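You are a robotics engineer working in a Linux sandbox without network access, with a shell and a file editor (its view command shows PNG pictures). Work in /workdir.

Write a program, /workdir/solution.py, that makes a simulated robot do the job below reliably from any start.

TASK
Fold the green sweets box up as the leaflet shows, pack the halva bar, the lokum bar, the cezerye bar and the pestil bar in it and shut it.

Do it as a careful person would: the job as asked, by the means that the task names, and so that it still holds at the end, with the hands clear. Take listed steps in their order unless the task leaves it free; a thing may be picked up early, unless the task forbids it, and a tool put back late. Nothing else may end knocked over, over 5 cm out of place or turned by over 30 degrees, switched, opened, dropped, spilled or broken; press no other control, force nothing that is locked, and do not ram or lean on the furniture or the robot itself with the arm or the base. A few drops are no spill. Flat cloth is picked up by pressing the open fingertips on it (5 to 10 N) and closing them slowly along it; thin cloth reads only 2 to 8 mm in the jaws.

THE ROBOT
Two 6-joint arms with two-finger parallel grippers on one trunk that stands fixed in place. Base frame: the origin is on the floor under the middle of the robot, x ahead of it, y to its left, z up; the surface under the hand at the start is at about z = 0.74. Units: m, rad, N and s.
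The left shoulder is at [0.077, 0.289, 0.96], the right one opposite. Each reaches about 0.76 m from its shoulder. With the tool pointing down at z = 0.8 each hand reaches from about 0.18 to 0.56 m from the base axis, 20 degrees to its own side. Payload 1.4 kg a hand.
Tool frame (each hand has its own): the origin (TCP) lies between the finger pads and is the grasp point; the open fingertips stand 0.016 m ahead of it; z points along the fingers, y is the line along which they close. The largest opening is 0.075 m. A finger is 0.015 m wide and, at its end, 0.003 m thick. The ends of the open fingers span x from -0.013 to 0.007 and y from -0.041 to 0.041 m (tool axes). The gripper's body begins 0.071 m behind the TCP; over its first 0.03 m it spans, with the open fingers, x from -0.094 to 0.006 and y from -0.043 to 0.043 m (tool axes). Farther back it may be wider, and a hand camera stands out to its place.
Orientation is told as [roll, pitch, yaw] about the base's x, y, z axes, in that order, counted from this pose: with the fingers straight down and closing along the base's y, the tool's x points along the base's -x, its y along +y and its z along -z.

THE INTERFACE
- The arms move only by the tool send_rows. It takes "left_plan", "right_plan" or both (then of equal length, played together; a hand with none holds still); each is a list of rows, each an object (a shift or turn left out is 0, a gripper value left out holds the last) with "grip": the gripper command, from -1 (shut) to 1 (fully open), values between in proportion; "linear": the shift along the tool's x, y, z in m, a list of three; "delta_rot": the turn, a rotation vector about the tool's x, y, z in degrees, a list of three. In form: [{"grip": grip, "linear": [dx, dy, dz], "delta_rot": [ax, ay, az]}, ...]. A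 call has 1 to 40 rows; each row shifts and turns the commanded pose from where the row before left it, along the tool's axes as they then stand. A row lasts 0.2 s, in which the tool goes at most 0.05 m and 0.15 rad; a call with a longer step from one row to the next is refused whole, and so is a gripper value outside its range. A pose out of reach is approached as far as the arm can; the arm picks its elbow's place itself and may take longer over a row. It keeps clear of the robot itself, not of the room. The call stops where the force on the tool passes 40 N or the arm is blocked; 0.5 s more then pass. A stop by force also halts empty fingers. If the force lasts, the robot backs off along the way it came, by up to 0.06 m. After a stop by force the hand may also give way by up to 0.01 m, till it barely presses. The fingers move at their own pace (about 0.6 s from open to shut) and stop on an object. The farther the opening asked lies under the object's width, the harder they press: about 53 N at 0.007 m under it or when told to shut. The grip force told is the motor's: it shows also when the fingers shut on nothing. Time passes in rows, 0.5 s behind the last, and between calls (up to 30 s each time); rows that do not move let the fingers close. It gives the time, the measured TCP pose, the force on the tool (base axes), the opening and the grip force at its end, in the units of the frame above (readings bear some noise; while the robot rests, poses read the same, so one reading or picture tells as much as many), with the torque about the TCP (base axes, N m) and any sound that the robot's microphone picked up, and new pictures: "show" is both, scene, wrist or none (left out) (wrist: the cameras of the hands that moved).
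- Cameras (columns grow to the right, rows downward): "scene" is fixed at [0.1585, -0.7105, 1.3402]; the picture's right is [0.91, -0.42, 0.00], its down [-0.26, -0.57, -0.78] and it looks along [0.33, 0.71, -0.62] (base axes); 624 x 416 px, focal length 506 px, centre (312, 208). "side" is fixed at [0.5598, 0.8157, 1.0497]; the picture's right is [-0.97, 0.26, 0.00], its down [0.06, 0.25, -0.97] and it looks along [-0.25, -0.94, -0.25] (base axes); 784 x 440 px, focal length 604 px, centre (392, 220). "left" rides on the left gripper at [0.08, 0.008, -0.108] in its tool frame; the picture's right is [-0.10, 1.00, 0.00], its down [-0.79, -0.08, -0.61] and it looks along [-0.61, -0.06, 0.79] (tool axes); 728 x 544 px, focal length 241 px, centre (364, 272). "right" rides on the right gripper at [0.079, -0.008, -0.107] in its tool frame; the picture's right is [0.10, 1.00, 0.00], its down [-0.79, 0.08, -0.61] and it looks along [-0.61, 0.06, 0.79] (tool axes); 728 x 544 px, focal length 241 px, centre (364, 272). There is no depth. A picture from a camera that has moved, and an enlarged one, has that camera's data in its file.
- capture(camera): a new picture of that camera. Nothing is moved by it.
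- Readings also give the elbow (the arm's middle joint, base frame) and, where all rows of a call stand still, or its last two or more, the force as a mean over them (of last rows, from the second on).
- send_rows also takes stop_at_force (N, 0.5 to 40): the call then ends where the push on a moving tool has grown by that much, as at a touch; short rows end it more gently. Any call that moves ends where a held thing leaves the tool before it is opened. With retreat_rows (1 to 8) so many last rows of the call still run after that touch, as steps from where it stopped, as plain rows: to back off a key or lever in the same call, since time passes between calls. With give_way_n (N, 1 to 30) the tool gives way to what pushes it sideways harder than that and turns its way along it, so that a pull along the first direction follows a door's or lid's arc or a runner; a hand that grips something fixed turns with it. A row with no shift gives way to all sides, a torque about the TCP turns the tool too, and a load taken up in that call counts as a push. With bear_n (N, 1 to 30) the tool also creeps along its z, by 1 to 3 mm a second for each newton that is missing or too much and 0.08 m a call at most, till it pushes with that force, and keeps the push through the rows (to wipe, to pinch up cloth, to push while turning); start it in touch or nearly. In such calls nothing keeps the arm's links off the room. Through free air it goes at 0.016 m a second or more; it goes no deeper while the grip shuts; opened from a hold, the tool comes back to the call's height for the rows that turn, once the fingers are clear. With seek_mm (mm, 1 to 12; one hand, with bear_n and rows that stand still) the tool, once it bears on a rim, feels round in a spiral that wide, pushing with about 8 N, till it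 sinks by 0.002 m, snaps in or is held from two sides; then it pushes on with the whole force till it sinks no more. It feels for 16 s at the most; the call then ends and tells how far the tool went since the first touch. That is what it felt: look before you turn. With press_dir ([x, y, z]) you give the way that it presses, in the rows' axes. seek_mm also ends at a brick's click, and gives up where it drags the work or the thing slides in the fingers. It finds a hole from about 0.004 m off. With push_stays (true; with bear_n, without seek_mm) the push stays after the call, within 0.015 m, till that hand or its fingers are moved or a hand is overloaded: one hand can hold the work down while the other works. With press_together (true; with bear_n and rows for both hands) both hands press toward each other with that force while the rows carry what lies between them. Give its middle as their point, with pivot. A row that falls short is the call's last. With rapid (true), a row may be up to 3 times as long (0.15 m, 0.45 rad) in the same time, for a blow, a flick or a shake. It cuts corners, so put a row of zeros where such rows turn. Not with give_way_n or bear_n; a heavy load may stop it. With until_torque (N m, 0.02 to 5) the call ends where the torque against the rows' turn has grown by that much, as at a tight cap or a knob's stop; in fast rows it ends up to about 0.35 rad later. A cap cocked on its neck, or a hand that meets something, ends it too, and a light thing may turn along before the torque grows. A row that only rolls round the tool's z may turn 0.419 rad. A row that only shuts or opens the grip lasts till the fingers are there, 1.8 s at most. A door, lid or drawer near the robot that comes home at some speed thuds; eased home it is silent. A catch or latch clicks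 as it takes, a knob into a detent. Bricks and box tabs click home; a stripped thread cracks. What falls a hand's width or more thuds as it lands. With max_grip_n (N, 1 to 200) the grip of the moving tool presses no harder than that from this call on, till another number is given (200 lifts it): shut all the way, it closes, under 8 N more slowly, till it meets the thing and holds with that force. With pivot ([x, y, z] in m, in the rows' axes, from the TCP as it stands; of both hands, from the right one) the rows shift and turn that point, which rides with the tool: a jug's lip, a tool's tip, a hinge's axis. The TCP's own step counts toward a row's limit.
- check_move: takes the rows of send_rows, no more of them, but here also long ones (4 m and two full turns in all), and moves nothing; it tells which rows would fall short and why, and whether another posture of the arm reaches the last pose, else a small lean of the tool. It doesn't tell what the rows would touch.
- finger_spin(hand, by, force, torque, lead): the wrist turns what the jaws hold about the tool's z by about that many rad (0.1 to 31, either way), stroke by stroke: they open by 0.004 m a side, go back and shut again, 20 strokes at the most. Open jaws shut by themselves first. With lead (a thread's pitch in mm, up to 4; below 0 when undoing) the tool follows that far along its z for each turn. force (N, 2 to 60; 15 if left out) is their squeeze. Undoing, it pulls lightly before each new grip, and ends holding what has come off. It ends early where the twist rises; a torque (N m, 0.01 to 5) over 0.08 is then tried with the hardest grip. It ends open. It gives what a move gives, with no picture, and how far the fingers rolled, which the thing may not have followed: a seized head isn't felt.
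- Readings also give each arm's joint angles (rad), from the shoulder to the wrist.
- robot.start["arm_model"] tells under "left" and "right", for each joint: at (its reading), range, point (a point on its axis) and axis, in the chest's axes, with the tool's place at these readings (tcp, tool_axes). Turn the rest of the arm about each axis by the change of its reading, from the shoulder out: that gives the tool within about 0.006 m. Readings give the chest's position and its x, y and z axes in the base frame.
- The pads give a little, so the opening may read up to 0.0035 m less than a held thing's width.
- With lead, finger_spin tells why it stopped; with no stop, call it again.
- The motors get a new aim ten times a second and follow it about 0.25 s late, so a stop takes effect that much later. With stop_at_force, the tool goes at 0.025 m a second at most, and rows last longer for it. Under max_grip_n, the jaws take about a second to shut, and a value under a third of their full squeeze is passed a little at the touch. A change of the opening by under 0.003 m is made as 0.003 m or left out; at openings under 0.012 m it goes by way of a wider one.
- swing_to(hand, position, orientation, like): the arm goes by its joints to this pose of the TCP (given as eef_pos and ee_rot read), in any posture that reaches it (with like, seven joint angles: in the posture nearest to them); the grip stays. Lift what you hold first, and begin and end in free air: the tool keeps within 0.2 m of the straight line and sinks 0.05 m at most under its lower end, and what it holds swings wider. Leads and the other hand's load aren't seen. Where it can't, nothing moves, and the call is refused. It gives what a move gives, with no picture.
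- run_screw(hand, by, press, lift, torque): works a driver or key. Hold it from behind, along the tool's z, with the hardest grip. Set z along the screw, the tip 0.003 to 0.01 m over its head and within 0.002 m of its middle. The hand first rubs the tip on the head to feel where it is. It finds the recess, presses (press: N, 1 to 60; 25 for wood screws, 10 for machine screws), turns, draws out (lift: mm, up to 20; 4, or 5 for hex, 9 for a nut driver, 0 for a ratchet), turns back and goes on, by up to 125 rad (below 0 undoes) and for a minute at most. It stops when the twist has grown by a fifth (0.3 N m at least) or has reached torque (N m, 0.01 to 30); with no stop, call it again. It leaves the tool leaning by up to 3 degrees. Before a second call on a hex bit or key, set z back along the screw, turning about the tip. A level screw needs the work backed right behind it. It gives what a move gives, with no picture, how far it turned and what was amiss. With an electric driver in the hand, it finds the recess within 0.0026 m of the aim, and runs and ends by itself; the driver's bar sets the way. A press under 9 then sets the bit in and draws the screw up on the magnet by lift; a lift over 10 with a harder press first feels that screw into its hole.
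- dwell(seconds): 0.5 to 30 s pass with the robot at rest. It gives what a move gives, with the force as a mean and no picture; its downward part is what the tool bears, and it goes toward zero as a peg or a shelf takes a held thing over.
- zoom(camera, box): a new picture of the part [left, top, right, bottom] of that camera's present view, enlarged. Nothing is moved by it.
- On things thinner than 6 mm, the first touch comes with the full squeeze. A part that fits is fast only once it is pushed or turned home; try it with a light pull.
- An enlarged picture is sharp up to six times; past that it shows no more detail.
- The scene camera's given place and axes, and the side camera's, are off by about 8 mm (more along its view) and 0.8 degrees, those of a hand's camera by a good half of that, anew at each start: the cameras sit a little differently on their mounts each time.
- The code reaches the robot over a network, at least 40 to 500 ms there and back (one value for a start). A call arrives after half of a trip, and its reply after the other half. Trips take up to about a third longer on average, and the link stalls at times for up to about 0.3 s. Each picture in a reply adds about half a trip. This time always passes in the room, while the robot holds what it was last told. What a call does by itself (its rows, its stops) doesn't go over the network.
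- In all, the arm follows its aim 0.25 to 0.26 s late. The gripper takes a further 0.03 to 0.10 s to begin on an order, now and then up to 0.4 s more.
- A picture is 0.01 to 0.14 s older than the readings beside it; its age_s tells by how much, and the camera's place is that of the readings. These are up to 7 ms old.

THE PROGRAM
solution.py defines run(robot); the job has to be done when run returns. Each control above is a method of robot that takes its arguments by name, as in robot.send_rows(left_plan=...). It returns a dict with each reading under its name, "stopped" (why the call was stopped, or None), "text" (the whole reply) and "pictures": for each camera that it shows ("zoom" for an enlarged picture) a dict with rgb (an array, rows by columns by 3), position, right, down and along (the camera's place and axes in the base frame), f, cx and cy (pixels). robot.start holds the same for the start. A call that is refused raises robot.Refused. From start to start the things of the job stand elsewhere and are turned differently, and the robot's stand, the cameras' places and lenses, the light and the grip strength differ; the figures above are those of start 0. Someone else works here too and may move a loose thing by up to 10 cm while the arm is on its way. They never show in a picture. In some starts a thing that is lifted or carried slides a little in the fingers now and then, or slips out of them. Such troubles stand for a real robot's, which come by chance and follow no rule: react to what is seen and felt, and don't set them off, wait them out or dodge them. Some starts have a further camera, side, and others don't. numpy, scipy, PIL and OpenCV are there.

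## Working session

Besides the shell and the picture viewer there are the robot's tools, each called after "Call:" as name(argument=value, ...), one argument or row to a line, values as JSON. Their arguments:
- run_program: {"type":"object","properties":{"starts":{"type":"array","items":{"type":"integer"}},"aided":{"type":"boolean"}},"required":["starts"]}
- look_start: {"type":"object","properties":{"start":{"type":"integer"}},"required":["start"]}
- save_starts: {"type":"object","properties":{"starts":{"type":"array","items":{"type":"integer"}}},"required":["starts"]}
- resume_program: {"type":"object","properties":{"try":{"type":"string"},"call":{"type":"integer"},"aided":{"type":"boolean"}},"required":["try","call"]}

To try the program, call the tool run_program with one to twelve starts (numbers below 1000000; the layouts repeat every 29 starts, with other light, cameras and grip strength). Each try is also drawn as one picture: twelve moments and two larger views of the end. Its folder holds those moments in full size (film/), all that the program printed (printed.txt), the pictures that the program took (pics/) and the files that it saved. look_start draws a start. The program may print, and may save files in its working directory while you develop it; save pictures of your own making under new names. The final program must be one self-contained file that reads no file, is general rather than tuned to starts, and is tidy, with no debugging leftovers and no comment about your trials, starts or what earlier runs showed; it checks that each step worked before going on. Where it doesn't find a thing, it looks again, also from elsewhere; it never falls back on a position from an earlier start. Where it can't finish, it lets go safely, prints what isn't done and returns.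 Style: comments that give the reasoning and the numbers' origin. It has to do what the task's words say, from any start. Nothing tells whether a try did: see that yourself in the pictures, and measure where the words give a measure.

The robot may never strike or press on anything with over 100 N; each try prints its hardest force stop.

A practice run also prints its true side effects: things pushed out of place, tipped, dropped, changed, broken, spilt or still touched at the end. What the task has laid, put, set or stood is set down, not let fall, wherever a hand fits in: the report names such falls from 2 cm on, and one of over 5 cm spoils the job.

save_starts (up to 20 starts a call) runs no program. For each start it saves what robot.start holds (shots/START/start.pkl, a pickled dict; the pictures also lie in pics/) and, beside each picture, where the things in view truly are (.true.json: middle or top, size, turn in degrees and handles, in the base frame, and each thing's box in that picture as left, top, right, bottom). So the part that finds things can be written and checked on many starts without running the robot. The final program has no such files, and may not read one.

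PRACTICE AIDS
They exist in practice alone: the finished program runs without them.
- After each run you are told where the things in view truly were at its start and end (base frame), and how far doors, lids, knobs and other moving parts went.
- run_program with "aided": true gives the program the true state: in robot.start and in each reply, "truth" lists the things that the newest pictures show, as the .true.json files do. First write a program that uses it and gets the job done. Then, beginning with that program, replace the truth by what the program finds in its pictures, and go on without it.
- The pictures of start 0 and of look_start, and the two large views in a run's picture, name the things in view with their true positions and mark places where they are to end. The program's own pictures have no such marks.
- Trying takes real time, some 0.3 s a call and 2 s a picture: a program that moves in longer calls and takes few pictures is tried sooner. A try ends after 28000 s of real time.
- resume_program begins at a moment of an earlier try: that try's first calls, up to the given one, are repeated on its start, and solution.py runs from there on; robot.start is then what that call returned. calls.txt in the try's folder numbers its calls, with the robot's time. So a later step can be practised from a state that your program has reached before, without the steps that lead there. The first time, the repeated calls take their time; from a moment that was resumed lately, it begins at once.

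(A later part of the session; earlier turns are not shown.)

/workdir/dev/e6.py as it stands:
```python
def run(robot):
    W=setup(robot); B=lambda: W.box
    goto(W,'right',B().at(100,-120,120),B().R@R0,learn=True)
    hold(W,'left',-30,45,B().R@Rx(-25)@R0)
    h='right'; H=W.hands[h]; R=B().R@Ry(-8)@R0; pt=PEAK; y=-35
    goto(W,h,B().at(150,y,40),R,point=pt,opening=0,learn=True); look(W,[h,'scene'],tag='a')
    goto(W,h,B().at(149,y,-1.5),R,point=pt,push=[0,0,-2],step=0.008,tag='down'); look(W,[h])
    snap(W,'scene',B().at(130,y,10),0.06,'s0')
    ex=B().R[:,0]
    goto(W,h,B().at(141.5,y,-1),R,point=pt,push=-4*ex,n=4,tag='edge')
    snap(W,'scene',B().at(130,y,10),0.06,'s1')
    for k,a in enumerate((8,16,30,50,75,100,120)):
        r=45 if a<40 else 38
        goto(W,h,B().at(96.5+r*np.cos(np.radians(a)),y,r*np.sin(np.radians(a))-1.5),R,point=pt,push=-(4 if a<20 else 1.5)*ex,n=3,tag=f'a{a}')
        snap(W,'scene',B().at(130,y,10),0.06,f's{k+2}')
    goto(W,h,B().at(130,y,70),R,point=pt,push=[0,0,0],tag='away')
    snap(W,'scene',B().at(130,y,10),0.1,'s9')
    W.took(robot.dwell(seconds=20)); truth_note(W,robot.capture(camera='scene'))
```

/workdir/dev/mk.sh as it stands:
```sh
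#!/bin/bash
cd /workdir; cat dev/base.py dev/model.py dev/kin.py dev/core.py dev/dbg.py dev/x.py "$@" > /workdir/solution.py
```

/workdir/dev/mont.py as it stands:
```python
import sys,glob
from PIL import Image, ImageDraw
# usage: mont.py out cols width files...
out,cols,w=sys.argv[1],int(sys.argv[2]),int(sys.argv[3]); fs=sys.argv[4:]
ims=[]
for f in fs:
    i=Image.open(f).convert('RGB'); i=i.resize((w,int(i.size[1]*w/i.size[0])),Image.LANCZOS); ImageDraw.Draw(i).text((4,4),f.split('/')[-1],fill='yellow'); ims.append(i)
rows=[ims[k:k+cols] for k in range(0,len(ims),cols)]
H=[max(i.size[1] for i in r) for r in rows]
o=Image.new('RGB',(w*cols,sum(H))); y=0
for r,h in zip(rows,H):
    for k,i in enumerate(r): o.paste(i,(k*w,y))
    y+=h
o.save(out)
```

View /workdir/pics/a.png

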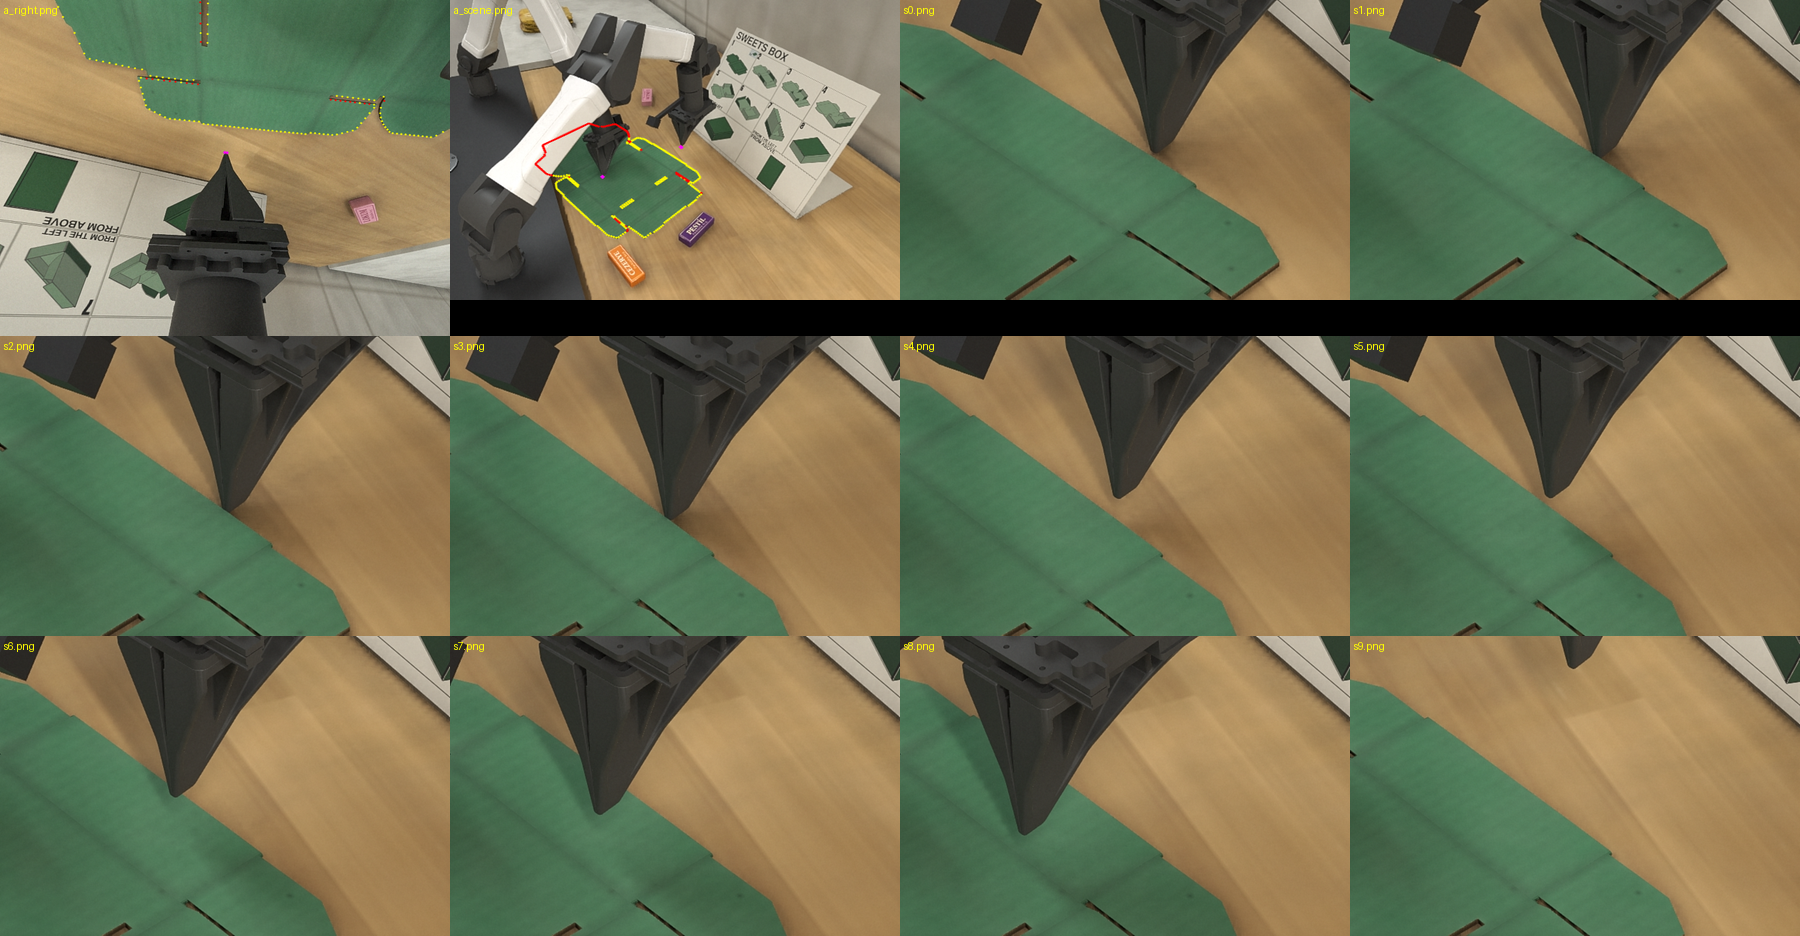

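```bash
cd /workdir; sed -i "s/hold(W,'left',-30,45,B().R@Rx(-25)@R0)/hold(W,'left',10,55,B().R@Rx(-25)@Rz(-50)@R0,15)/" dev/e6.py; sed -i "s/y=-35/y=-40/" dev/e6.py; dev/mk.sh dev/e6.py
```

```text
(no output)
```

Call:
run_program(
  starts=[0],
  aided=true,
)

```text
start 0: the program ran to its end; ended at 53 s after 33 calls; force stops 0; side effects: gb box is still touched; gb box back is still touched; picture: runs/010_start0/film.png
truly, at the start (base frame, m): green sweets box middle [0.334, -0.073, 0.741], turned 21.0 degrees; halva bar middle [0.301, 0.329, 0.749], turned 162.0 degrees; green sweets box inside top [0.333, -0.072, 0.743], turned 21.0 degrees; lokum bar middle [0.517, 0.267, 0.749], turned -113.0 degrees; cezerye bar middle [0.25, -0.306, 0.749], turned 104.0 degrees; pestil bar middle [0.412, -0.285, 0.749], turned 25.0 degrees; green sweets box lid middle [0.272, 0.089, 0.741], turned to -0.0 degrees (shut 90.0, open 0.0); green sweets box wall top middle [0.374, -0.181, 0.741], turned to -0.0 degrees (shut 90.0, open 0.0); green sweets box inner wall middle [0.383, -0.205, 0.741], turned to 0.0 degrees (shut 90.0, open 0.0); green sweets box right lid wing middle [0.373, 0.13, 0.741], turned to 0.0 degrees (shut 90.0, open 0.0); green sweets box front wall middle [0.365, -0.157, 0.741], turned to -0.0 degrees (shut 90.0, open 0.0); green sweets box left front ear middle [0.255, -0.201, 0.741], turned to -0.0 degrees (shut 90.0, open 0.0); green sweets box lid flap middle [0.244, 0.163, 0.741], turned to 0.0 degrees (shut 90.0, open 0.0); green sweets box back wall middle [0.302, 0.01, 0.741], turned to -0.0 degrees (shut 90.0, open 0.0); green sweets box right back ear middle [0.413, 0.052, 0.741], turned to 0.0 degrees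 (shut 90.0, open 0.0); green sweets box left side middle [0.222, -0.116, 0.741], turned to 0.0 degrees (shut 90.0, open 0.0)
truly, at the end (base frame, m): green sweets box middle [0.333, -0.077, 0.742], turned 20.0 degrees; halva bar middle [0.301, 0.329, 0.749], turned 162.0 degrees; green sweets box inside top [0.332, -0.075, 0.743], turned 20.0 degrees; lokum bar middle [0.517, 0.267, 0.749], turned -113.0 degrees; cezerye bar middle [0.25, -0.306, 0.749], turned 104.0 degrees; pestil bar middle [0.412, -0.285, 0.749], turned 25.0 degrees; green sweets box back wall middle [0.302, 0.007, 0.741], turned to 0.4 degrees (shut 90.0, open 0.0); green sweets box right side middle [0.445, -0.036, 0.742], turned to 0.0 degrees (shut 90.0, open 0.0); green sweets box right front ear middle [0.476, -0.122, 0.742], turned to -0.2 degrees (shut 90.0, open 0.0); green sweets box lid middle [0.273, 0.086, 0.742], turned to 0.1 degrees (shut 90.0, open 0.0); green sweets box right back ear middle [0.414, 0.047, 0.742], turned to 0.5 degrees (shut 90.0, open 0.0); green sweets box left back ear middle [0.191, -0.034, 0.742], turned to 0.6 degrees (shut 90.0, open 0.0); green sweets box right lid wing middle [0.375, 0.126, 0.742], turned to 0.0 degrees (shut 90.0, open 0.0); green sweets box left side middle [0.221, -0.118, 0.742], turned to -0.0 degrees (shut 90.0, open 0.0); green sweets box front wall middle [0.363, -0.161, 0.742], turned to -0.7 degrees (shut 90.0, open 0.0); green sweets box left lid wing middle [0.17, 0.051, 0.742], turned to -0.0 degrees (shut 90.0, open 0.0)
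truly, parts that move: green sweets box lid turns from 90 (shut) to 0 (open) degrees: -0 at the start, -0 to 0.1 on the way, 0.1 at the end; green sweets box wall top turns from 90 (shut) to 0 (open) degrees: -0 at the start, -0.2 to -0 on the way, -0.2 at the end; green sweets box inner wall turns from 90 (shut) to 0 (open) degrees: 0 at the start, -0.1 to 0 on the way, -0.1 at the end; green sweets box right lid wing turns from 90 (shut) to 0 (open) degrees: 0 at the start, 0 to 0 on the way, 0 at the end; green sweets box front wall turns from 90 (shut) to 0 (open) degrees: -0 at the start, -0.7 to -0 on the way, -0.7 at the end; green sweets box left front ear turns from 90 (shut) to 0 (open) degrees: -0 at the start, -0 to -0 on the way, -0 at the end; green sweets box lid flap turns from 90 (shut) to 0 (open) degrees: 0 at the start, 0 to 0 on the way, 0 at the end; green sweets box back wall turns from 90 (shut) to 0 (open) degrees: -0 at the start, -0 to 10.6 on the way, 0.4 at the end
```

```bash
cd /workdir; R=$(ls -d runs/* | tail -1); cat $R/log.txt; python3 dev/mont.py pics/a.png 4 450 $R/a_*.png $R/s?.png
```

```text
left eye shift [2.0, 2.8, -9.1]
right eye shift [9.2, -1.0, -8.2]
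start (1188, 1371) [337.5, -71.4, 741.1] 21.2
   truth [334.0, -73.0] 21.0 z 0.741 tilt 0 {}
 right t 3.4 tip [100.6, -121.1, 122.7] off aim [0.5, -0.7, 2.5] dq [-1.0, -7.0, 3.0, -1.0, 2.0, 2.0] F [-11.0, -5.1, -1.3] w 0.0751
 left t 6.6 tip [11.0, 56.4, 47.1] off aim [0.7, 1.6, -2.7] dq [-2.0, 7.0, -1.0, 1.0, 7.0, 7.0] F [-0.4, 0.6, 2.4] w 0.0
look ['left'] (179, 263) [336.1, -69.4, 741.3] 21.1 {}
   truth [334.0, -73.0] 21.0 z 0.741 tilt 0 {}
 left t 8.3 tip [9.7, 56.0, 9.5] off aim [-0.6, 0.9, -2.6] dq [-0.0, 7.0, -1.0, -0.0, 1.0, -1.0] F [0.7, 0.5, 2.4] w 0.0
hold left t 10.0 tip [7.0, 61.4, 2.1] off aim [-4.7, 5.3, -0.0] dq [2.0, -5.0, -0.0, 34.0, 7.0, -5.0] F [0.5, 2.2, 23.4] w 0.0
 right t 12.6 tip [151.1, -39.2, 40.1] off aim [0.7, 1.2, 0.1] dq [2.0, 9.0, -19.0, 9.0, 1.0, -1.0] F [-9.7, -6.7, -0.1] w 0.0
look ['right', 'scene'] (360, 503) [336.7, -69.4, 741.2] 21.1 {}
   truth [334.0, -74.0] 21.0 z 0.741 tilt 0 {}
down right t 15.0 tip [147.3, -39.7, -1.2] off aim [-1.7, -0.3, 0.2] dq [2.0, 4.0, -7.0, 12.0, 1.0, -1.0] F [2.9, 0.9, 6.3] w 0.0
look ['right'] (108, 132) [336.4, -69.8, 741.3] 21.1 {}
   truth [334.0, -74.0] 21.0 z 0.741 tilt 0 {}
   truth [334.0, -74.0] 21.0 z 0.741 tilt 0 {}
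edge right t 17.1 tip [140.7, -40.7, 0.9] off aim [-0.4, -1.0, 1.8] dq [-2.0, -1.0, -5.0, 10.0, -1.0, -2.0] F [10.8, 4.1, 0.0] w 0.0
   truth [334.0, -74.0] 21.0 z 0.741 tilt 0 {}
a8 right t 19.0 tip [140.2, -41.1, 1.3] off aim [-0.3, -1.3, -3.4] dq [-2.0, 11.0, -7.0, 3.0, 0.0, -3.0] F [5.3, 1.0, -1.9] w 0.0
   truth [333.0, -74.0] 21.0 z 0.741 tilt 0 {}
a16 right t 20.8 tip [139.4, -41.3, 5.5] off aim [0.1, -1.4, -5.4] dq [-1.0, 12.0, -1.0, -6.0, 3.0, -3.0] F [13.5, 5.4, -2.5] w 0.0
   truth [333.0, -74.0] 21.0 z 0.742 tilt 1 {'side+': 4}
a30 right t 22.7 tip [139.8, -41.3, 14.4] off aim [4.5, 0.4, -6.7] dq [-3.0, 18.0, -9.0, -18.0, 3.0, -2.0] F [12.2, 5.3, -2.0] w 0.0
   truth [333.0, -74.0] 20.0 z 0.747 tilt 4 {'back': 4, 'side+': 6, 'bear+': 4, 'bear-': 4}
a50 right t 24.5 tip [139.1, -40.3, 22.3] off aim [17.1, 6.3, -5.4] dq [-5.0, 14.0, -7.0, -70.0, 3.0, -1.0] F [12.7, 5.2, -2.1] w 0.0
   truth [333.0, -74.0] 20.0 z 0.75 tilt 7 {'back': 7, 'side+': 9, 'bear+': 6, 'bear-': 7}
a75 right t 26.4 tip [137.0, -39.5, 31.8] off aim [28.4, 11.5, -3.4] dq [-7.0, 14.0, -15.0, -107.0, 4.0, -2.0] F [13.2, 5.5, -5.0] w 0.0
   truth [332.0, -74.0] 20.0 z 0.754 tilt 11 {'back': 11, 'side+': 14, 'bear+': 9, 'bear-': 10}
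a100 right t 28.2 tip [82.4, -43.6, 31.2] off aim [-5.6, -6.1, -4.8] dq [-3.0, 11.0, 3.0, 19.0, 5.0, -2.0] F [7.5, 3.2, -1.0] w 0.0
   truth [332.0, -76.0] 20.0 z 0.742 tilt 0 {'front': -1, 'bear-': 1}
a120 right t 30.1 tip [66.0, -43.4, 26.7] off aim [-9.4, -7.3, -4.7] dq [-2.0, 10.0, 6.0, 29.0, 5.0, 1.0] F [8.1, 3.3, -1.7] w 0.0
   truth [332.0, -76.0] 20.0 z 0.742 tilt 0 {'front': -1, 'bear-': 1}
away right t 32.1 tip [128.8, -39.6, 70.1] off aim [-1.3, -0.0, 0.0] dq [4.0, 0.0, -0.0, 4.0, 6.0, -2.0] F [-11.6, -5.3, -0.2] w 0.0
   truth [332.0, -76.0] 20.0 z 0.742 tilt 0 {'bear-': 1, 'front': -1}
   truth [333.0, -77.0] 20.0 z 0.742 tilt 0 {'bear-': 1, 'front': -1}
```

View /workdir/pics/a.png

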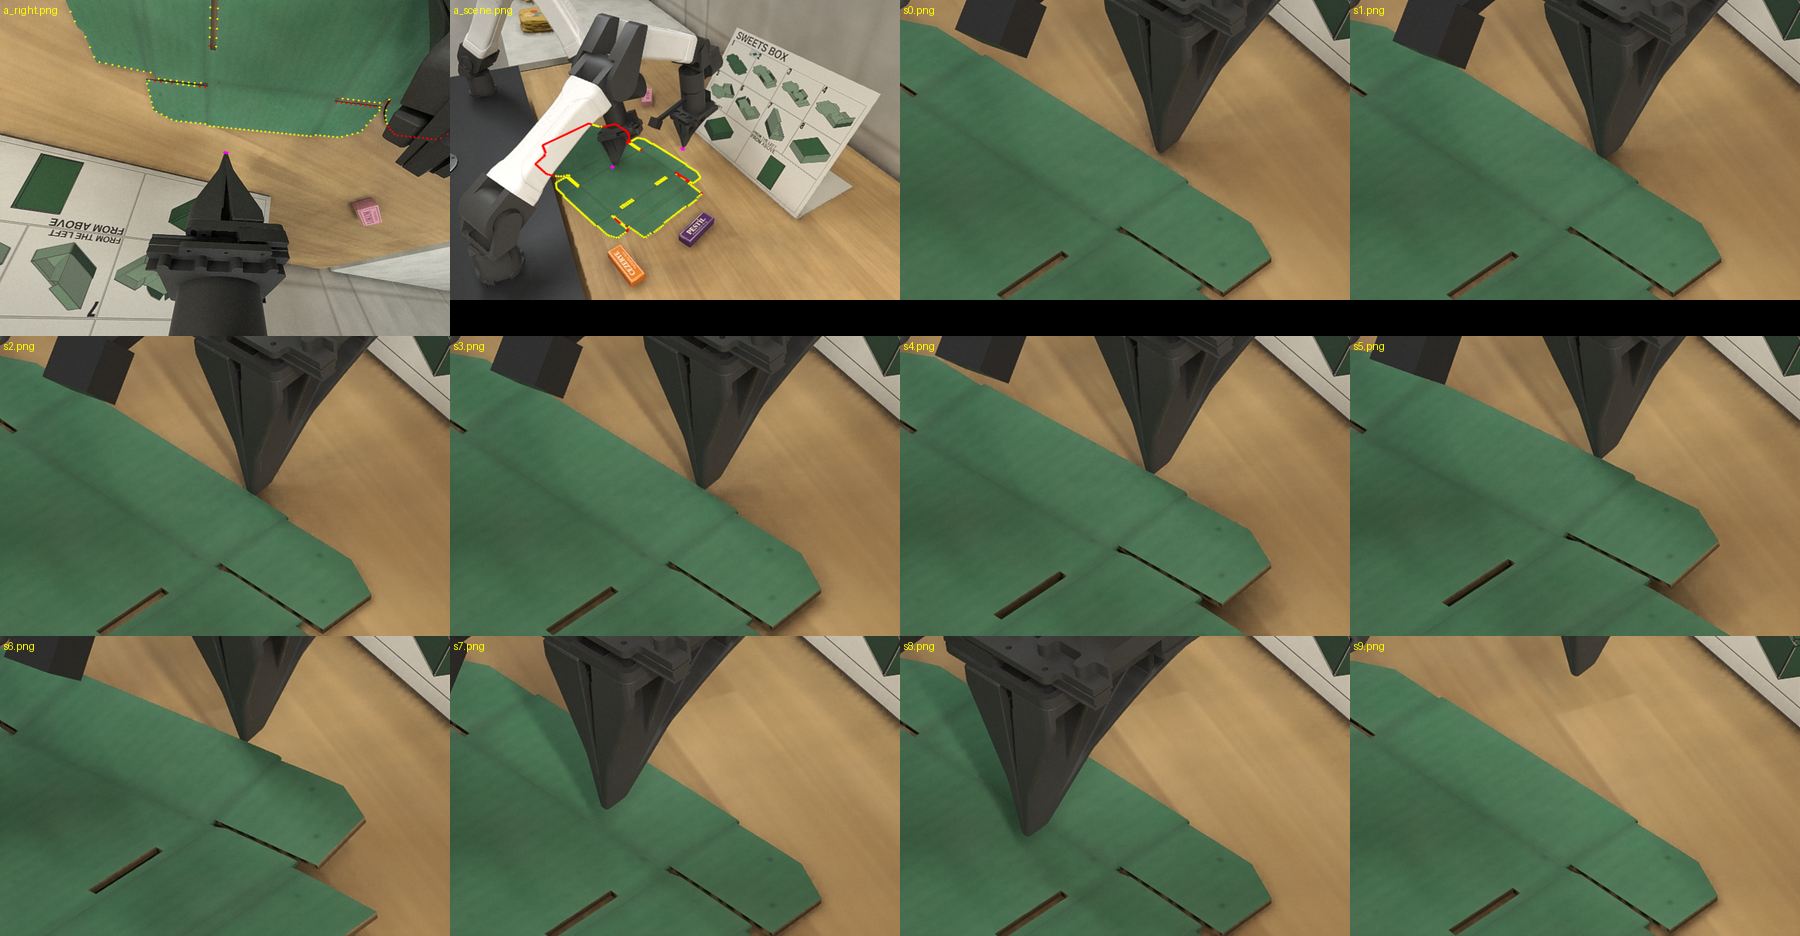

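```bash
cd /workdir; ls; ls dev; wc -l dev/*.py; cat dev/mk.sh; cat dev/base.py dev/model.py
```

```text
dev
geo.py
pics
runs
shots
solution.py
start0
base.py
cal20.pkl
core.py
dbg.py
e1.py
e2.py
e3.py
e4.py
e5.py
e6.py
kin.py
mk.sh
model.py
mont.py
oldfit.py
outl.py
rect.py
t1.py
t2.py
t3.py
t4.py
t5.py
t6.py
x.py
   42 dev/base.py
  231 dev/core.py
   27 dev/dbg.py
   16 dev/e1.py
   12 dev/e2.py
   22 dev/e3.py
   22 dev/e4.py
   14 dev/e5.py
   18 dev/e6.py
   45 dev/kin.py
  198 dev/model.py
   14 dev/mont.py
   52 dev/oldfit.py
   22 dev/outl.py
   24 dev/rect.py
   14 dev/t1.py
   16 dev/t2.py
   12 dev/t3.py
   44 dev/t4.py
   11 dev/t5.py
   28 dev/t6.py
   68 dev/x.py
  952 total
#!/bin/bash
cd /workdir; cat dev/base.py dev/model.py dev/kin.py dev/core.py dev/dbg.py dev/x.py "$@" > /workdir/solution.py
import numpy as np, cv2, time, pickle
from scipy.spatial.transform import Rotation as Rot
R0=np.diag([-1.,1.,-1.])
def rot_of(rpy): return Rot.from_euler('xyz',rpy).as_matrix()@R0
def rpy_of(R): return Rot.from_matrix(R@R0).as_euler('xyz')
def rv(v): return Rot.from_rotvec(v).as_matrix()
def lg(R): return Rot.from_matrix(R).as_rotvec()
def Rz(d): return rv([0,0,np.radians(d)])
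def Ry(d): return rv([0,np.radians(d),0])
def Rx(d): return rv([np.radians(d),0,0])
class Dev:
    def __init__(s,robot):
        s.r=robot; s.last=robot.start
        s.cmd={h:[np.array(s.last[h+'_eef_pos']),rot_of(s.last[h+'_ee_rot'])] for h in('left','right')}
        s.log=[]
    def pose(s,h): return np.array(s.last[h+'_eef_pos']),rot_of(s.last[h+'_ee_rot'])
    def rows(s,h,p,R=None,grip=None,step=0.04,turn=0.13,n=None):
        p0,Ra=s.cmd[h]; R=Ra if R is None else R; p=np.array(p,float)
        w=lg(Ra.T@R)
        n=n or max(1,int(np.ceil(max(np.linalg.norm(p-p0)/step,np.linalg.norm(w)/turn))))
        out=[]
        for i in range(n):
            Ri=Ra@rv(w*i/n)
            row={'linear':(Ri.T@(p-p0)/n).tolist(),'delta_rot':np.degrees(w/n).tolist()}
            if grip is not None: row['grip']=grip
            out.append(row)
        s.cmd[h]=[p,R]
        return out
    def go(s,h,p,R=None,grip=None,step=0.04,turn=0.13,n=None,**kw):
        rows=s.rows(h,p,R,grip,step,turn,n)
        while rows:
            s.last=s.r.send_rows(**{h+'_plan':rows[:40]},**kw); rows=rows[40:]
        s.say(h); return s.last
    def say(s,h):
        p,R=s.pose(h); r=s.last
        print(h,'t',r['t'],'pos',p,'err',np.round((p-s.cmd[h][0])*1000,1),'rot err',np.round(np.degrees(lg(R@s.cmd[h][1].T)),1),'F',r[h+'_ft_force'],'w',r[h+'_grip_width'],'stop',r['stopped'])
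    def zoom_at(s,cam,pic,P,half):
        d=np.array(P)-pic['position']; z=d@pic['along']
        u=pic['cx']+pic['f']*(d@pic['right'])/z; v=pic['cy']+pic['f']*(d@pic['down'])/z
        H,W=pic['rgb'].shape[:2]; hw=max(half*pic['f']/z,W/12); hh=hw*H/W
        u=np.clip(u,hw,W-hw); v=np.clip(v,hh,H-hh)
        return s.r.zoom(camera=cam,box=[int(u-hw),int(v-hh),int(u+hw),int(v+hh)])
# ---------------------------------------------------------------- the blank
CARD = 0.003
def _mirror(half):
    return half + [(-x, y) for x, y in reversed(half)]
def _panels():
    P = {}
    def add(name, parent, pivot, axis, outline):
        P[name] = dict(parent=parent, pivot=np.array([*pivot, 0.]) / 1000, axis=np.array([*axis, 0.]),
                       outline=np.array(outline, float) / 1000)
    add('base', None, (0, 0), (1, 0), _mirror([(96.5, -66.6), (96.5, -63.1), (96.5, 63.1), (96.5, 66.6)]))
    add('front', 'base', (0, -66.6), (-1, 0), _mirror([(96.5, -66.6), (98, -73), (98, -111.5), (93.5, -111.5)]))
    add('top', 'front', (0, -111.5), (-1, 0), _mirror([(93.5, -111.5), (93.5, -118.3)]))
    add('inner', 'top', (0, -118.3), (-1, 0), _mirror([(93.5, -118.3), (90, -159.9), (70.7, -159.9), (68, -162.9), (38, -162.9), (35.2, -159.9)]))
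    add('back', 'base', (0, 66.6), (1, 0), _mirror([(96.5, 66.6), (96.5, 111.5), (92.5, 111.5)]))
    add('lid', 'back', (0, 111.5), (1, 0), _mirror([(92.5, 111.5), (92.5, 118.4), (92.5, 227.4), (92.5, 234.5), (87.3, 234.5)]))
    add('flap', 'lid', (0, 234.5), (1, 0), _mirror([(87.3, 234.5), (75.5, 271)]))
    for tag, s in (('+', 1), ('-', -1)):
        def side(points):
            return [(s * x, y) for x, y in points]
        add('side' + tag, 'base', (s * 96.5, 0), (0, -s), side([(96.5, -63.1), (100.5, -63.1), (139.2, -63.1), (141.5, -63.1), (141.5, 63.1), (139.2, 63.1), (100.5, 63.1), (96.5, 63.1)]))
        add('fear' + tag, 'side' + tag, (0, -63.1), (-1, 0), side([(100.5, -63.1), (139.2, -63.1), (139.2, -100.8), (129.2, -120.6), (100.5, -120.6)]))
        add('bear' + tag, 'side' + tag, (0, 63.1), (1, 0), side([(100.5, 63.1), (139.2, 63.1), (139.2, 95.3), (129.7, 114.6), (100.5, 114.6)]))
        add('wing' + tag, 'lid', (s * 91.8, 0), (0, -s), side([(92.5, 118.4), (99.5, 119.6), (106, 123.5), (114.7, 132.8), (121.6, 143), (129.1, 158), (129.1, 213), (92.5, 227.4)]))
    return P
PANELS = _panels()
NAMES = list(PANELS)
HINGES = NAMES[1:]
SLOTS = [np.array([(s * 35, -57.3), (s * 72, -57.3), (s * 72, -62.6), (s * 35, -62.6)]) / 1000 for s in (1, -1)]

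def _edges(step=0.005):
    """Sample points on the outlines: panel, place, tangent, outward normal, cut (True) or crease."""
    rows = []
    rings = [(i, PANELS[n]['outline'], 1) for i, n in enumerate(NAMES)] + [(0, s, -1) for s in SLOTS]
    keys = [set() for _ in NAMES]
    for i, ring, _ in rings:
        for a, b in zip(ring, np.roll(ring, -1, 0)):
            keys[i].add(frozenset((tuple(a), tuple(b))))
    for i, ring, sense in rings:
        nxt = np.roll(ring, -1, 0)
        sense *= np.sign(np.sum(ring[:, 0] * nxt[:, 1] - ring[:, 1] * nxt[:, 0]))
        for a, b in zip(ring, nxt):
            length = np.linalg.norm(b - a)
            if length < 0.0055:
                continue
            t = (b - a) / length
            other = [j for j in range(len(NAMES)) if j != i and frozenset((tuple(a), tuple(b))) in keys[j]]
            n = max(1, int(length / step))
            for u in (np.arange(n) + 0.5) / n:
                rows.append((i, *(a + u * (b - a)), *t, sense * t[1], -sense * t[0], other[0] if other else -1))
    rows = np.array(rows)
    z = np.zeros((len(rows), 1))
    return rows[:, 0].astype(int), np.c_[rows[:, 1:3], z], np.c_[rows[:, 3:5], z], np.c_[rows[:, 5:7], z], rows[:, 7].astype(int)
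E_PANEL, E_POINT, E_TAN, E_OUT, E_OTHER = _edges()

def _label_map():
    lab = np.full((1000, 640), -1, np.int16)
    for i, n in enumerate(NAMES):
        cv2.fillPoly(lab, [np.round((PANELS[n]['outline'] + [0.16, 0.2]) * 2000 * 16).astype(np.int32)], i, shift=4)
    for s in SLOTS:
        cv2.fillPoly(lab, [np.round((s + [0.16, 0.2]) * 2000 * 16).astype(np.int32)], -1, shift=4)
    return lab
LABELS = _label_map()

def axis_turn(axis, angle):
    x, y, z = axis
    K = np.array([[0, -z, y], [z, 0, -x], [-y, x, 0]])
    return np.eye(3) + np.sin(angle) * K + (1 - np.cos(angle)) * K @ K

class Box:
    """Pose of the floor panel (its mid-plane) and the 14 crease angles in degrees."""
    def __init__(self, pos, R, angles=None):
        self.pos, self.R = np.array(pos, float), np.array(R, float)
        self.ang = dict.fromkeys(HINGES, 0.0)
        self.ang.update(angles or {})
    def copy(self, **angles):
        return Box(self.pos, self.R, {**self.ang, **angles})
    def with_(self, angles):
        return Box(self.pos, self.R, {**self.ang, **angles})
    @property
    def yaw(self):
        return np.degrees(np.arctan2(self.R[1, 0], self.R[0, 0]))
    def frames(self):
        Rs, ts = [self.R], [self.pos]
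        for n in HINGES:
            p = PANELS[n]
            j = NAMES.index(p['parent'])
            Q = axis_turn(p['axis'], np.radians(self.ang[n]))
            Rs.append(Rs[j] @ Q)
            ts.append(ts[j] + Rs[j] @ (p['pivot'] - Q @ p['pivot']))
        return np.array(Rs), np.array(ts)
    def at(self, x, y, z=0.0, panel='base'):
        """Base-frame place of a point given in mm in the flat blank's axes, riding on a panel."""
        Rs, ts = self.frames()
        i = NAMES.index(panel)
        return ts[i] + Rs[i] @ (np.array([x, y, z]) / 1000)
    def local(self, P):
        return (np.asarray(P) - self.pos) @ self.R * 1000

def first_hit(frames, eye, rays):
    """For rays from eye: the parameter and the panel of the nearest hit (inf and -1 for none)."""
    best, who = np.full(len(rays), np.inf), np.full(len(rays), -1)
    for i, (R, t) in enumerate(zip(*frames)):
        o, d = (eye - t) @ R, rays @ R
        with np.errstate(divide='ignore', invalid='ignore'):
            s = np.nan_to_num(-o[2] / d[:, 2], nan=-1, posinf=-1, neginf=-1)
        ij = np.clip((o[:2] + s[:, None] * d[:, :2] + [0.16, 0.2]) * 2000 + 0.5, 0, [639, 999]).astype(int)
        hit = (LABELS[ij[:, 1], ij[:, 0]] == i) & (s > 0) & (s < best)
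        best[hit], who[hit] = s[hit], i
    return best, who

class View:
    """A picture with its camera; R's columns are the camera's right, down and along."""
    def __init__(self, pic):
        self.rgb = np.asarray(pic['rgb'])
        self.pos = np.array(pic['position'], float)
        self.R = Rot.from_matrix(np.array([pic['right'], pic['down'], pic['along']], float).T).as_matrix()
        self.f, self.c = float(pic['f']), np.array([pic['cx'], pic['cy']], float) - 0.5
        self.size = np.array(self.rgb.shape[1::-1])
        self._feat = None
    def project(self, P):
        q = (np.asarray(P) - self.pos) @ self.R
        return self.c + self.f * q[..., :2] / np.maximum(q[..., 2:], 1e-3), q[..., 2]
    def rays(self, uv):
        uv = np.asarray(uv, float)
        return np.concatenate([(uv - self.c) / self.f, np.ones(uv.shape[:-1] + (1,))], -1) @ self.R.T
    def on_plane(self, uv, z):
        d = self.rays(uv)
        return self.pos + d * ((z - self.pos[2]) / d[..., 2:])
    @property
    def feat(self):
        """Per pixel: greenness (card about 0.25, wood under -0.05, grey 0) and log brightness."""
        if self._feat is None:
            im = cv2.GaussianBlur(self.rgb.astype(np.float32), (0, 0), 0.7)
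            r, g, b = im[..., 0], im[..., 1], im[..., 2]
            green = np.minimum(g - r, 2 * (g - b) + 0.15 * g) / (g + r + 12)
            self._feat = np.dstack([green, np.log(g + 6)])
        return self._feat
    def sample(self, uv):
        uv = uv.astype(np.float32)
        return cv2.remap(self.feat, uv[..., 0], uv[..., 1], cv2.INTER_LINEAR, borderMode=cv2.BORDER_REPLICATE)

def visible_edges(box, view):
    """Outline samples that the view can see, each on the card's face that looks at the camera."""
    Rs, ts = frames = box.frames()
    R, t = Rs[E_PANEL], ts[E_PANEL]
    mid = t + np.einsum('nij,nj->ni', R, E_POINT)
    ray = mid - view.pos
    dist = np.linalg.norm(ray, axis=1)
    facing = -np.einsum('ni,ni->n', R[:, :, 2], ray) / dist
    flat = E_POINT + np.sign(facing)[:, None] * [0, 0, CARD / 2]
    P = t + np.einsum('nij,nj->ni', R, flat)
    uv, depth = view.project(P)
    tan = view.project(P + 0.001 * np.einsum('nij,nj->ni', R, E_TAN))[0] - uv
    out = view.project(P + 0.001 * np.einsum('nij,nj->ni', R, E_OUT))[0] - uv
    normal = np.c_[tan[:, 1], -tan[:, 0]] / (np.linalg.norm(tan, axis=1, keepdims=True) + 1e-9)
    normal *= np.sign(np.sum(normal * out, 1))[:, None]
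    ok = (depth > 0.03) & (np.abs(facing) > 0.1) & np.all((uv > 3) & (uv < view.size - 4), 1)
    # A crease counts only where it is a silhouette: its two panels show opposite faces.
    Ro = Rs[E_OTHER]
    ok &= (E_OTHER < 0) | (np.sign(facing) != np.sign(-np.einsum('ni,ni->n', Ro[:, :, 2], ray)))
    inside = t + np.einsum('nij,nj->ni', R, flat - 0.0015 * E_OUT)
    s, who = first_hit(frames, view.pos, inside - view.pos)
    ok &= (s > 0.995) | (who == E_PANEL)
    px_per_m = view.f / np.maximum(depth, 0.03)
    behind = first_hit(frames, view.pos, view.rays(uv + normal * (0.0022 * px_per_m)[:, None]))[1]
    # Where the cut side of the card shows, it is a brown line even against green.
    cut_shows = (E_OTHER < 0) * np.maximum(0, -np.einsum('nij,nj,ni->n', R, E_OUT, ray) / dist) * CARD * px_per_m
    k = np.flatnonzero(ok)
    return dict(k=k, flat=flat[k], uv=uv[k], normal=normal[k], scale=px_per_m[k], behind=behind[k], cut=cut_shows[k])

def find_edges(view, e, reach):
    """Along each sample's normal, the nearest clear end of the green face within reach (m)."""
    n = len(e['k'])
    if n == 0:
        return np.zeros(0), np.zeros(0)
    half = np.maximum(reach * e['scale'], 3.0)
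    N = int(np.clip(half.max(), 6, 60))
    step = np.maximum(half / N, 0.5)
    s = np.arange(-N - 3, N + 4)[None] * step[:, None]
    uv = e['uv'][:, None] + s[..., None] * e['normal'][:, None]
    tan = np.c_[-e['normal'][:, 1], e['normal'][:, 0]][:, None] * np.maximum(1, 0.0007 * e['scale'])[:, None, None]
    F = (view.sample(uv) + view.sample(uv + tan) + view.sample(uv - tan)) / 3
    g, lum = F[..., 0], F[..., 1]
    inner, outer = (g[:, 1:-5] + g[:, :-6]) / 2, np.minimum(g[:, 5:-1], g[:, 6:])
    drop = (g[:, 1:-5] + g[:, 2:-4] - g[:, 4:-2] - g[:, 5:-1]) / 2
    shade = np.abs(lum[:, 1:-5] + lum[:, 2:-4] - lum[:, 4:-2] - lum[:, 5:-1]) / 2
    on_green = ((e['behind'] >= 0) & (e['cut'] < 1.0))[:, None]
    score = np.where(on_green, np.maximum(drop, 0.4 * shade * (outer > 0.1)), drop) * (inner > 0.1)
    s = s[:, 3:-3]
    score *= (np.abs(s) <= half[:, None]) & np.all((uv > 0) & (uv < view.size - 1), 2)[:, 3:-3]
    peak = np.zeros_like(score, bool)
    peak[:, 1:-1] = (score[:, 1:-1] >= score[:, :-2]) & (score[:, 1:-1] > score[:, 2:]) & (score[:, 1:-1] > 0.04)
    j = np.clip(np.argmax(peak * np.minimum(score, 0.15) * (1.2 - np.abs(s) / half[:, None]), 1), 1, score.shape[1] - 2)
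    i = np.arange(n)
    a, b, c = score[i, j - 1], score[i, j], score[i, j + 1]
    offset = s[i, j] + step * np.clip(0.5 * (a - c) / np.minimum(a - 2 * b + c, -1e-6), -0.5, 0.5)
    return offset, peak[i, j] * np.minimum(1, b / 0.12)
```

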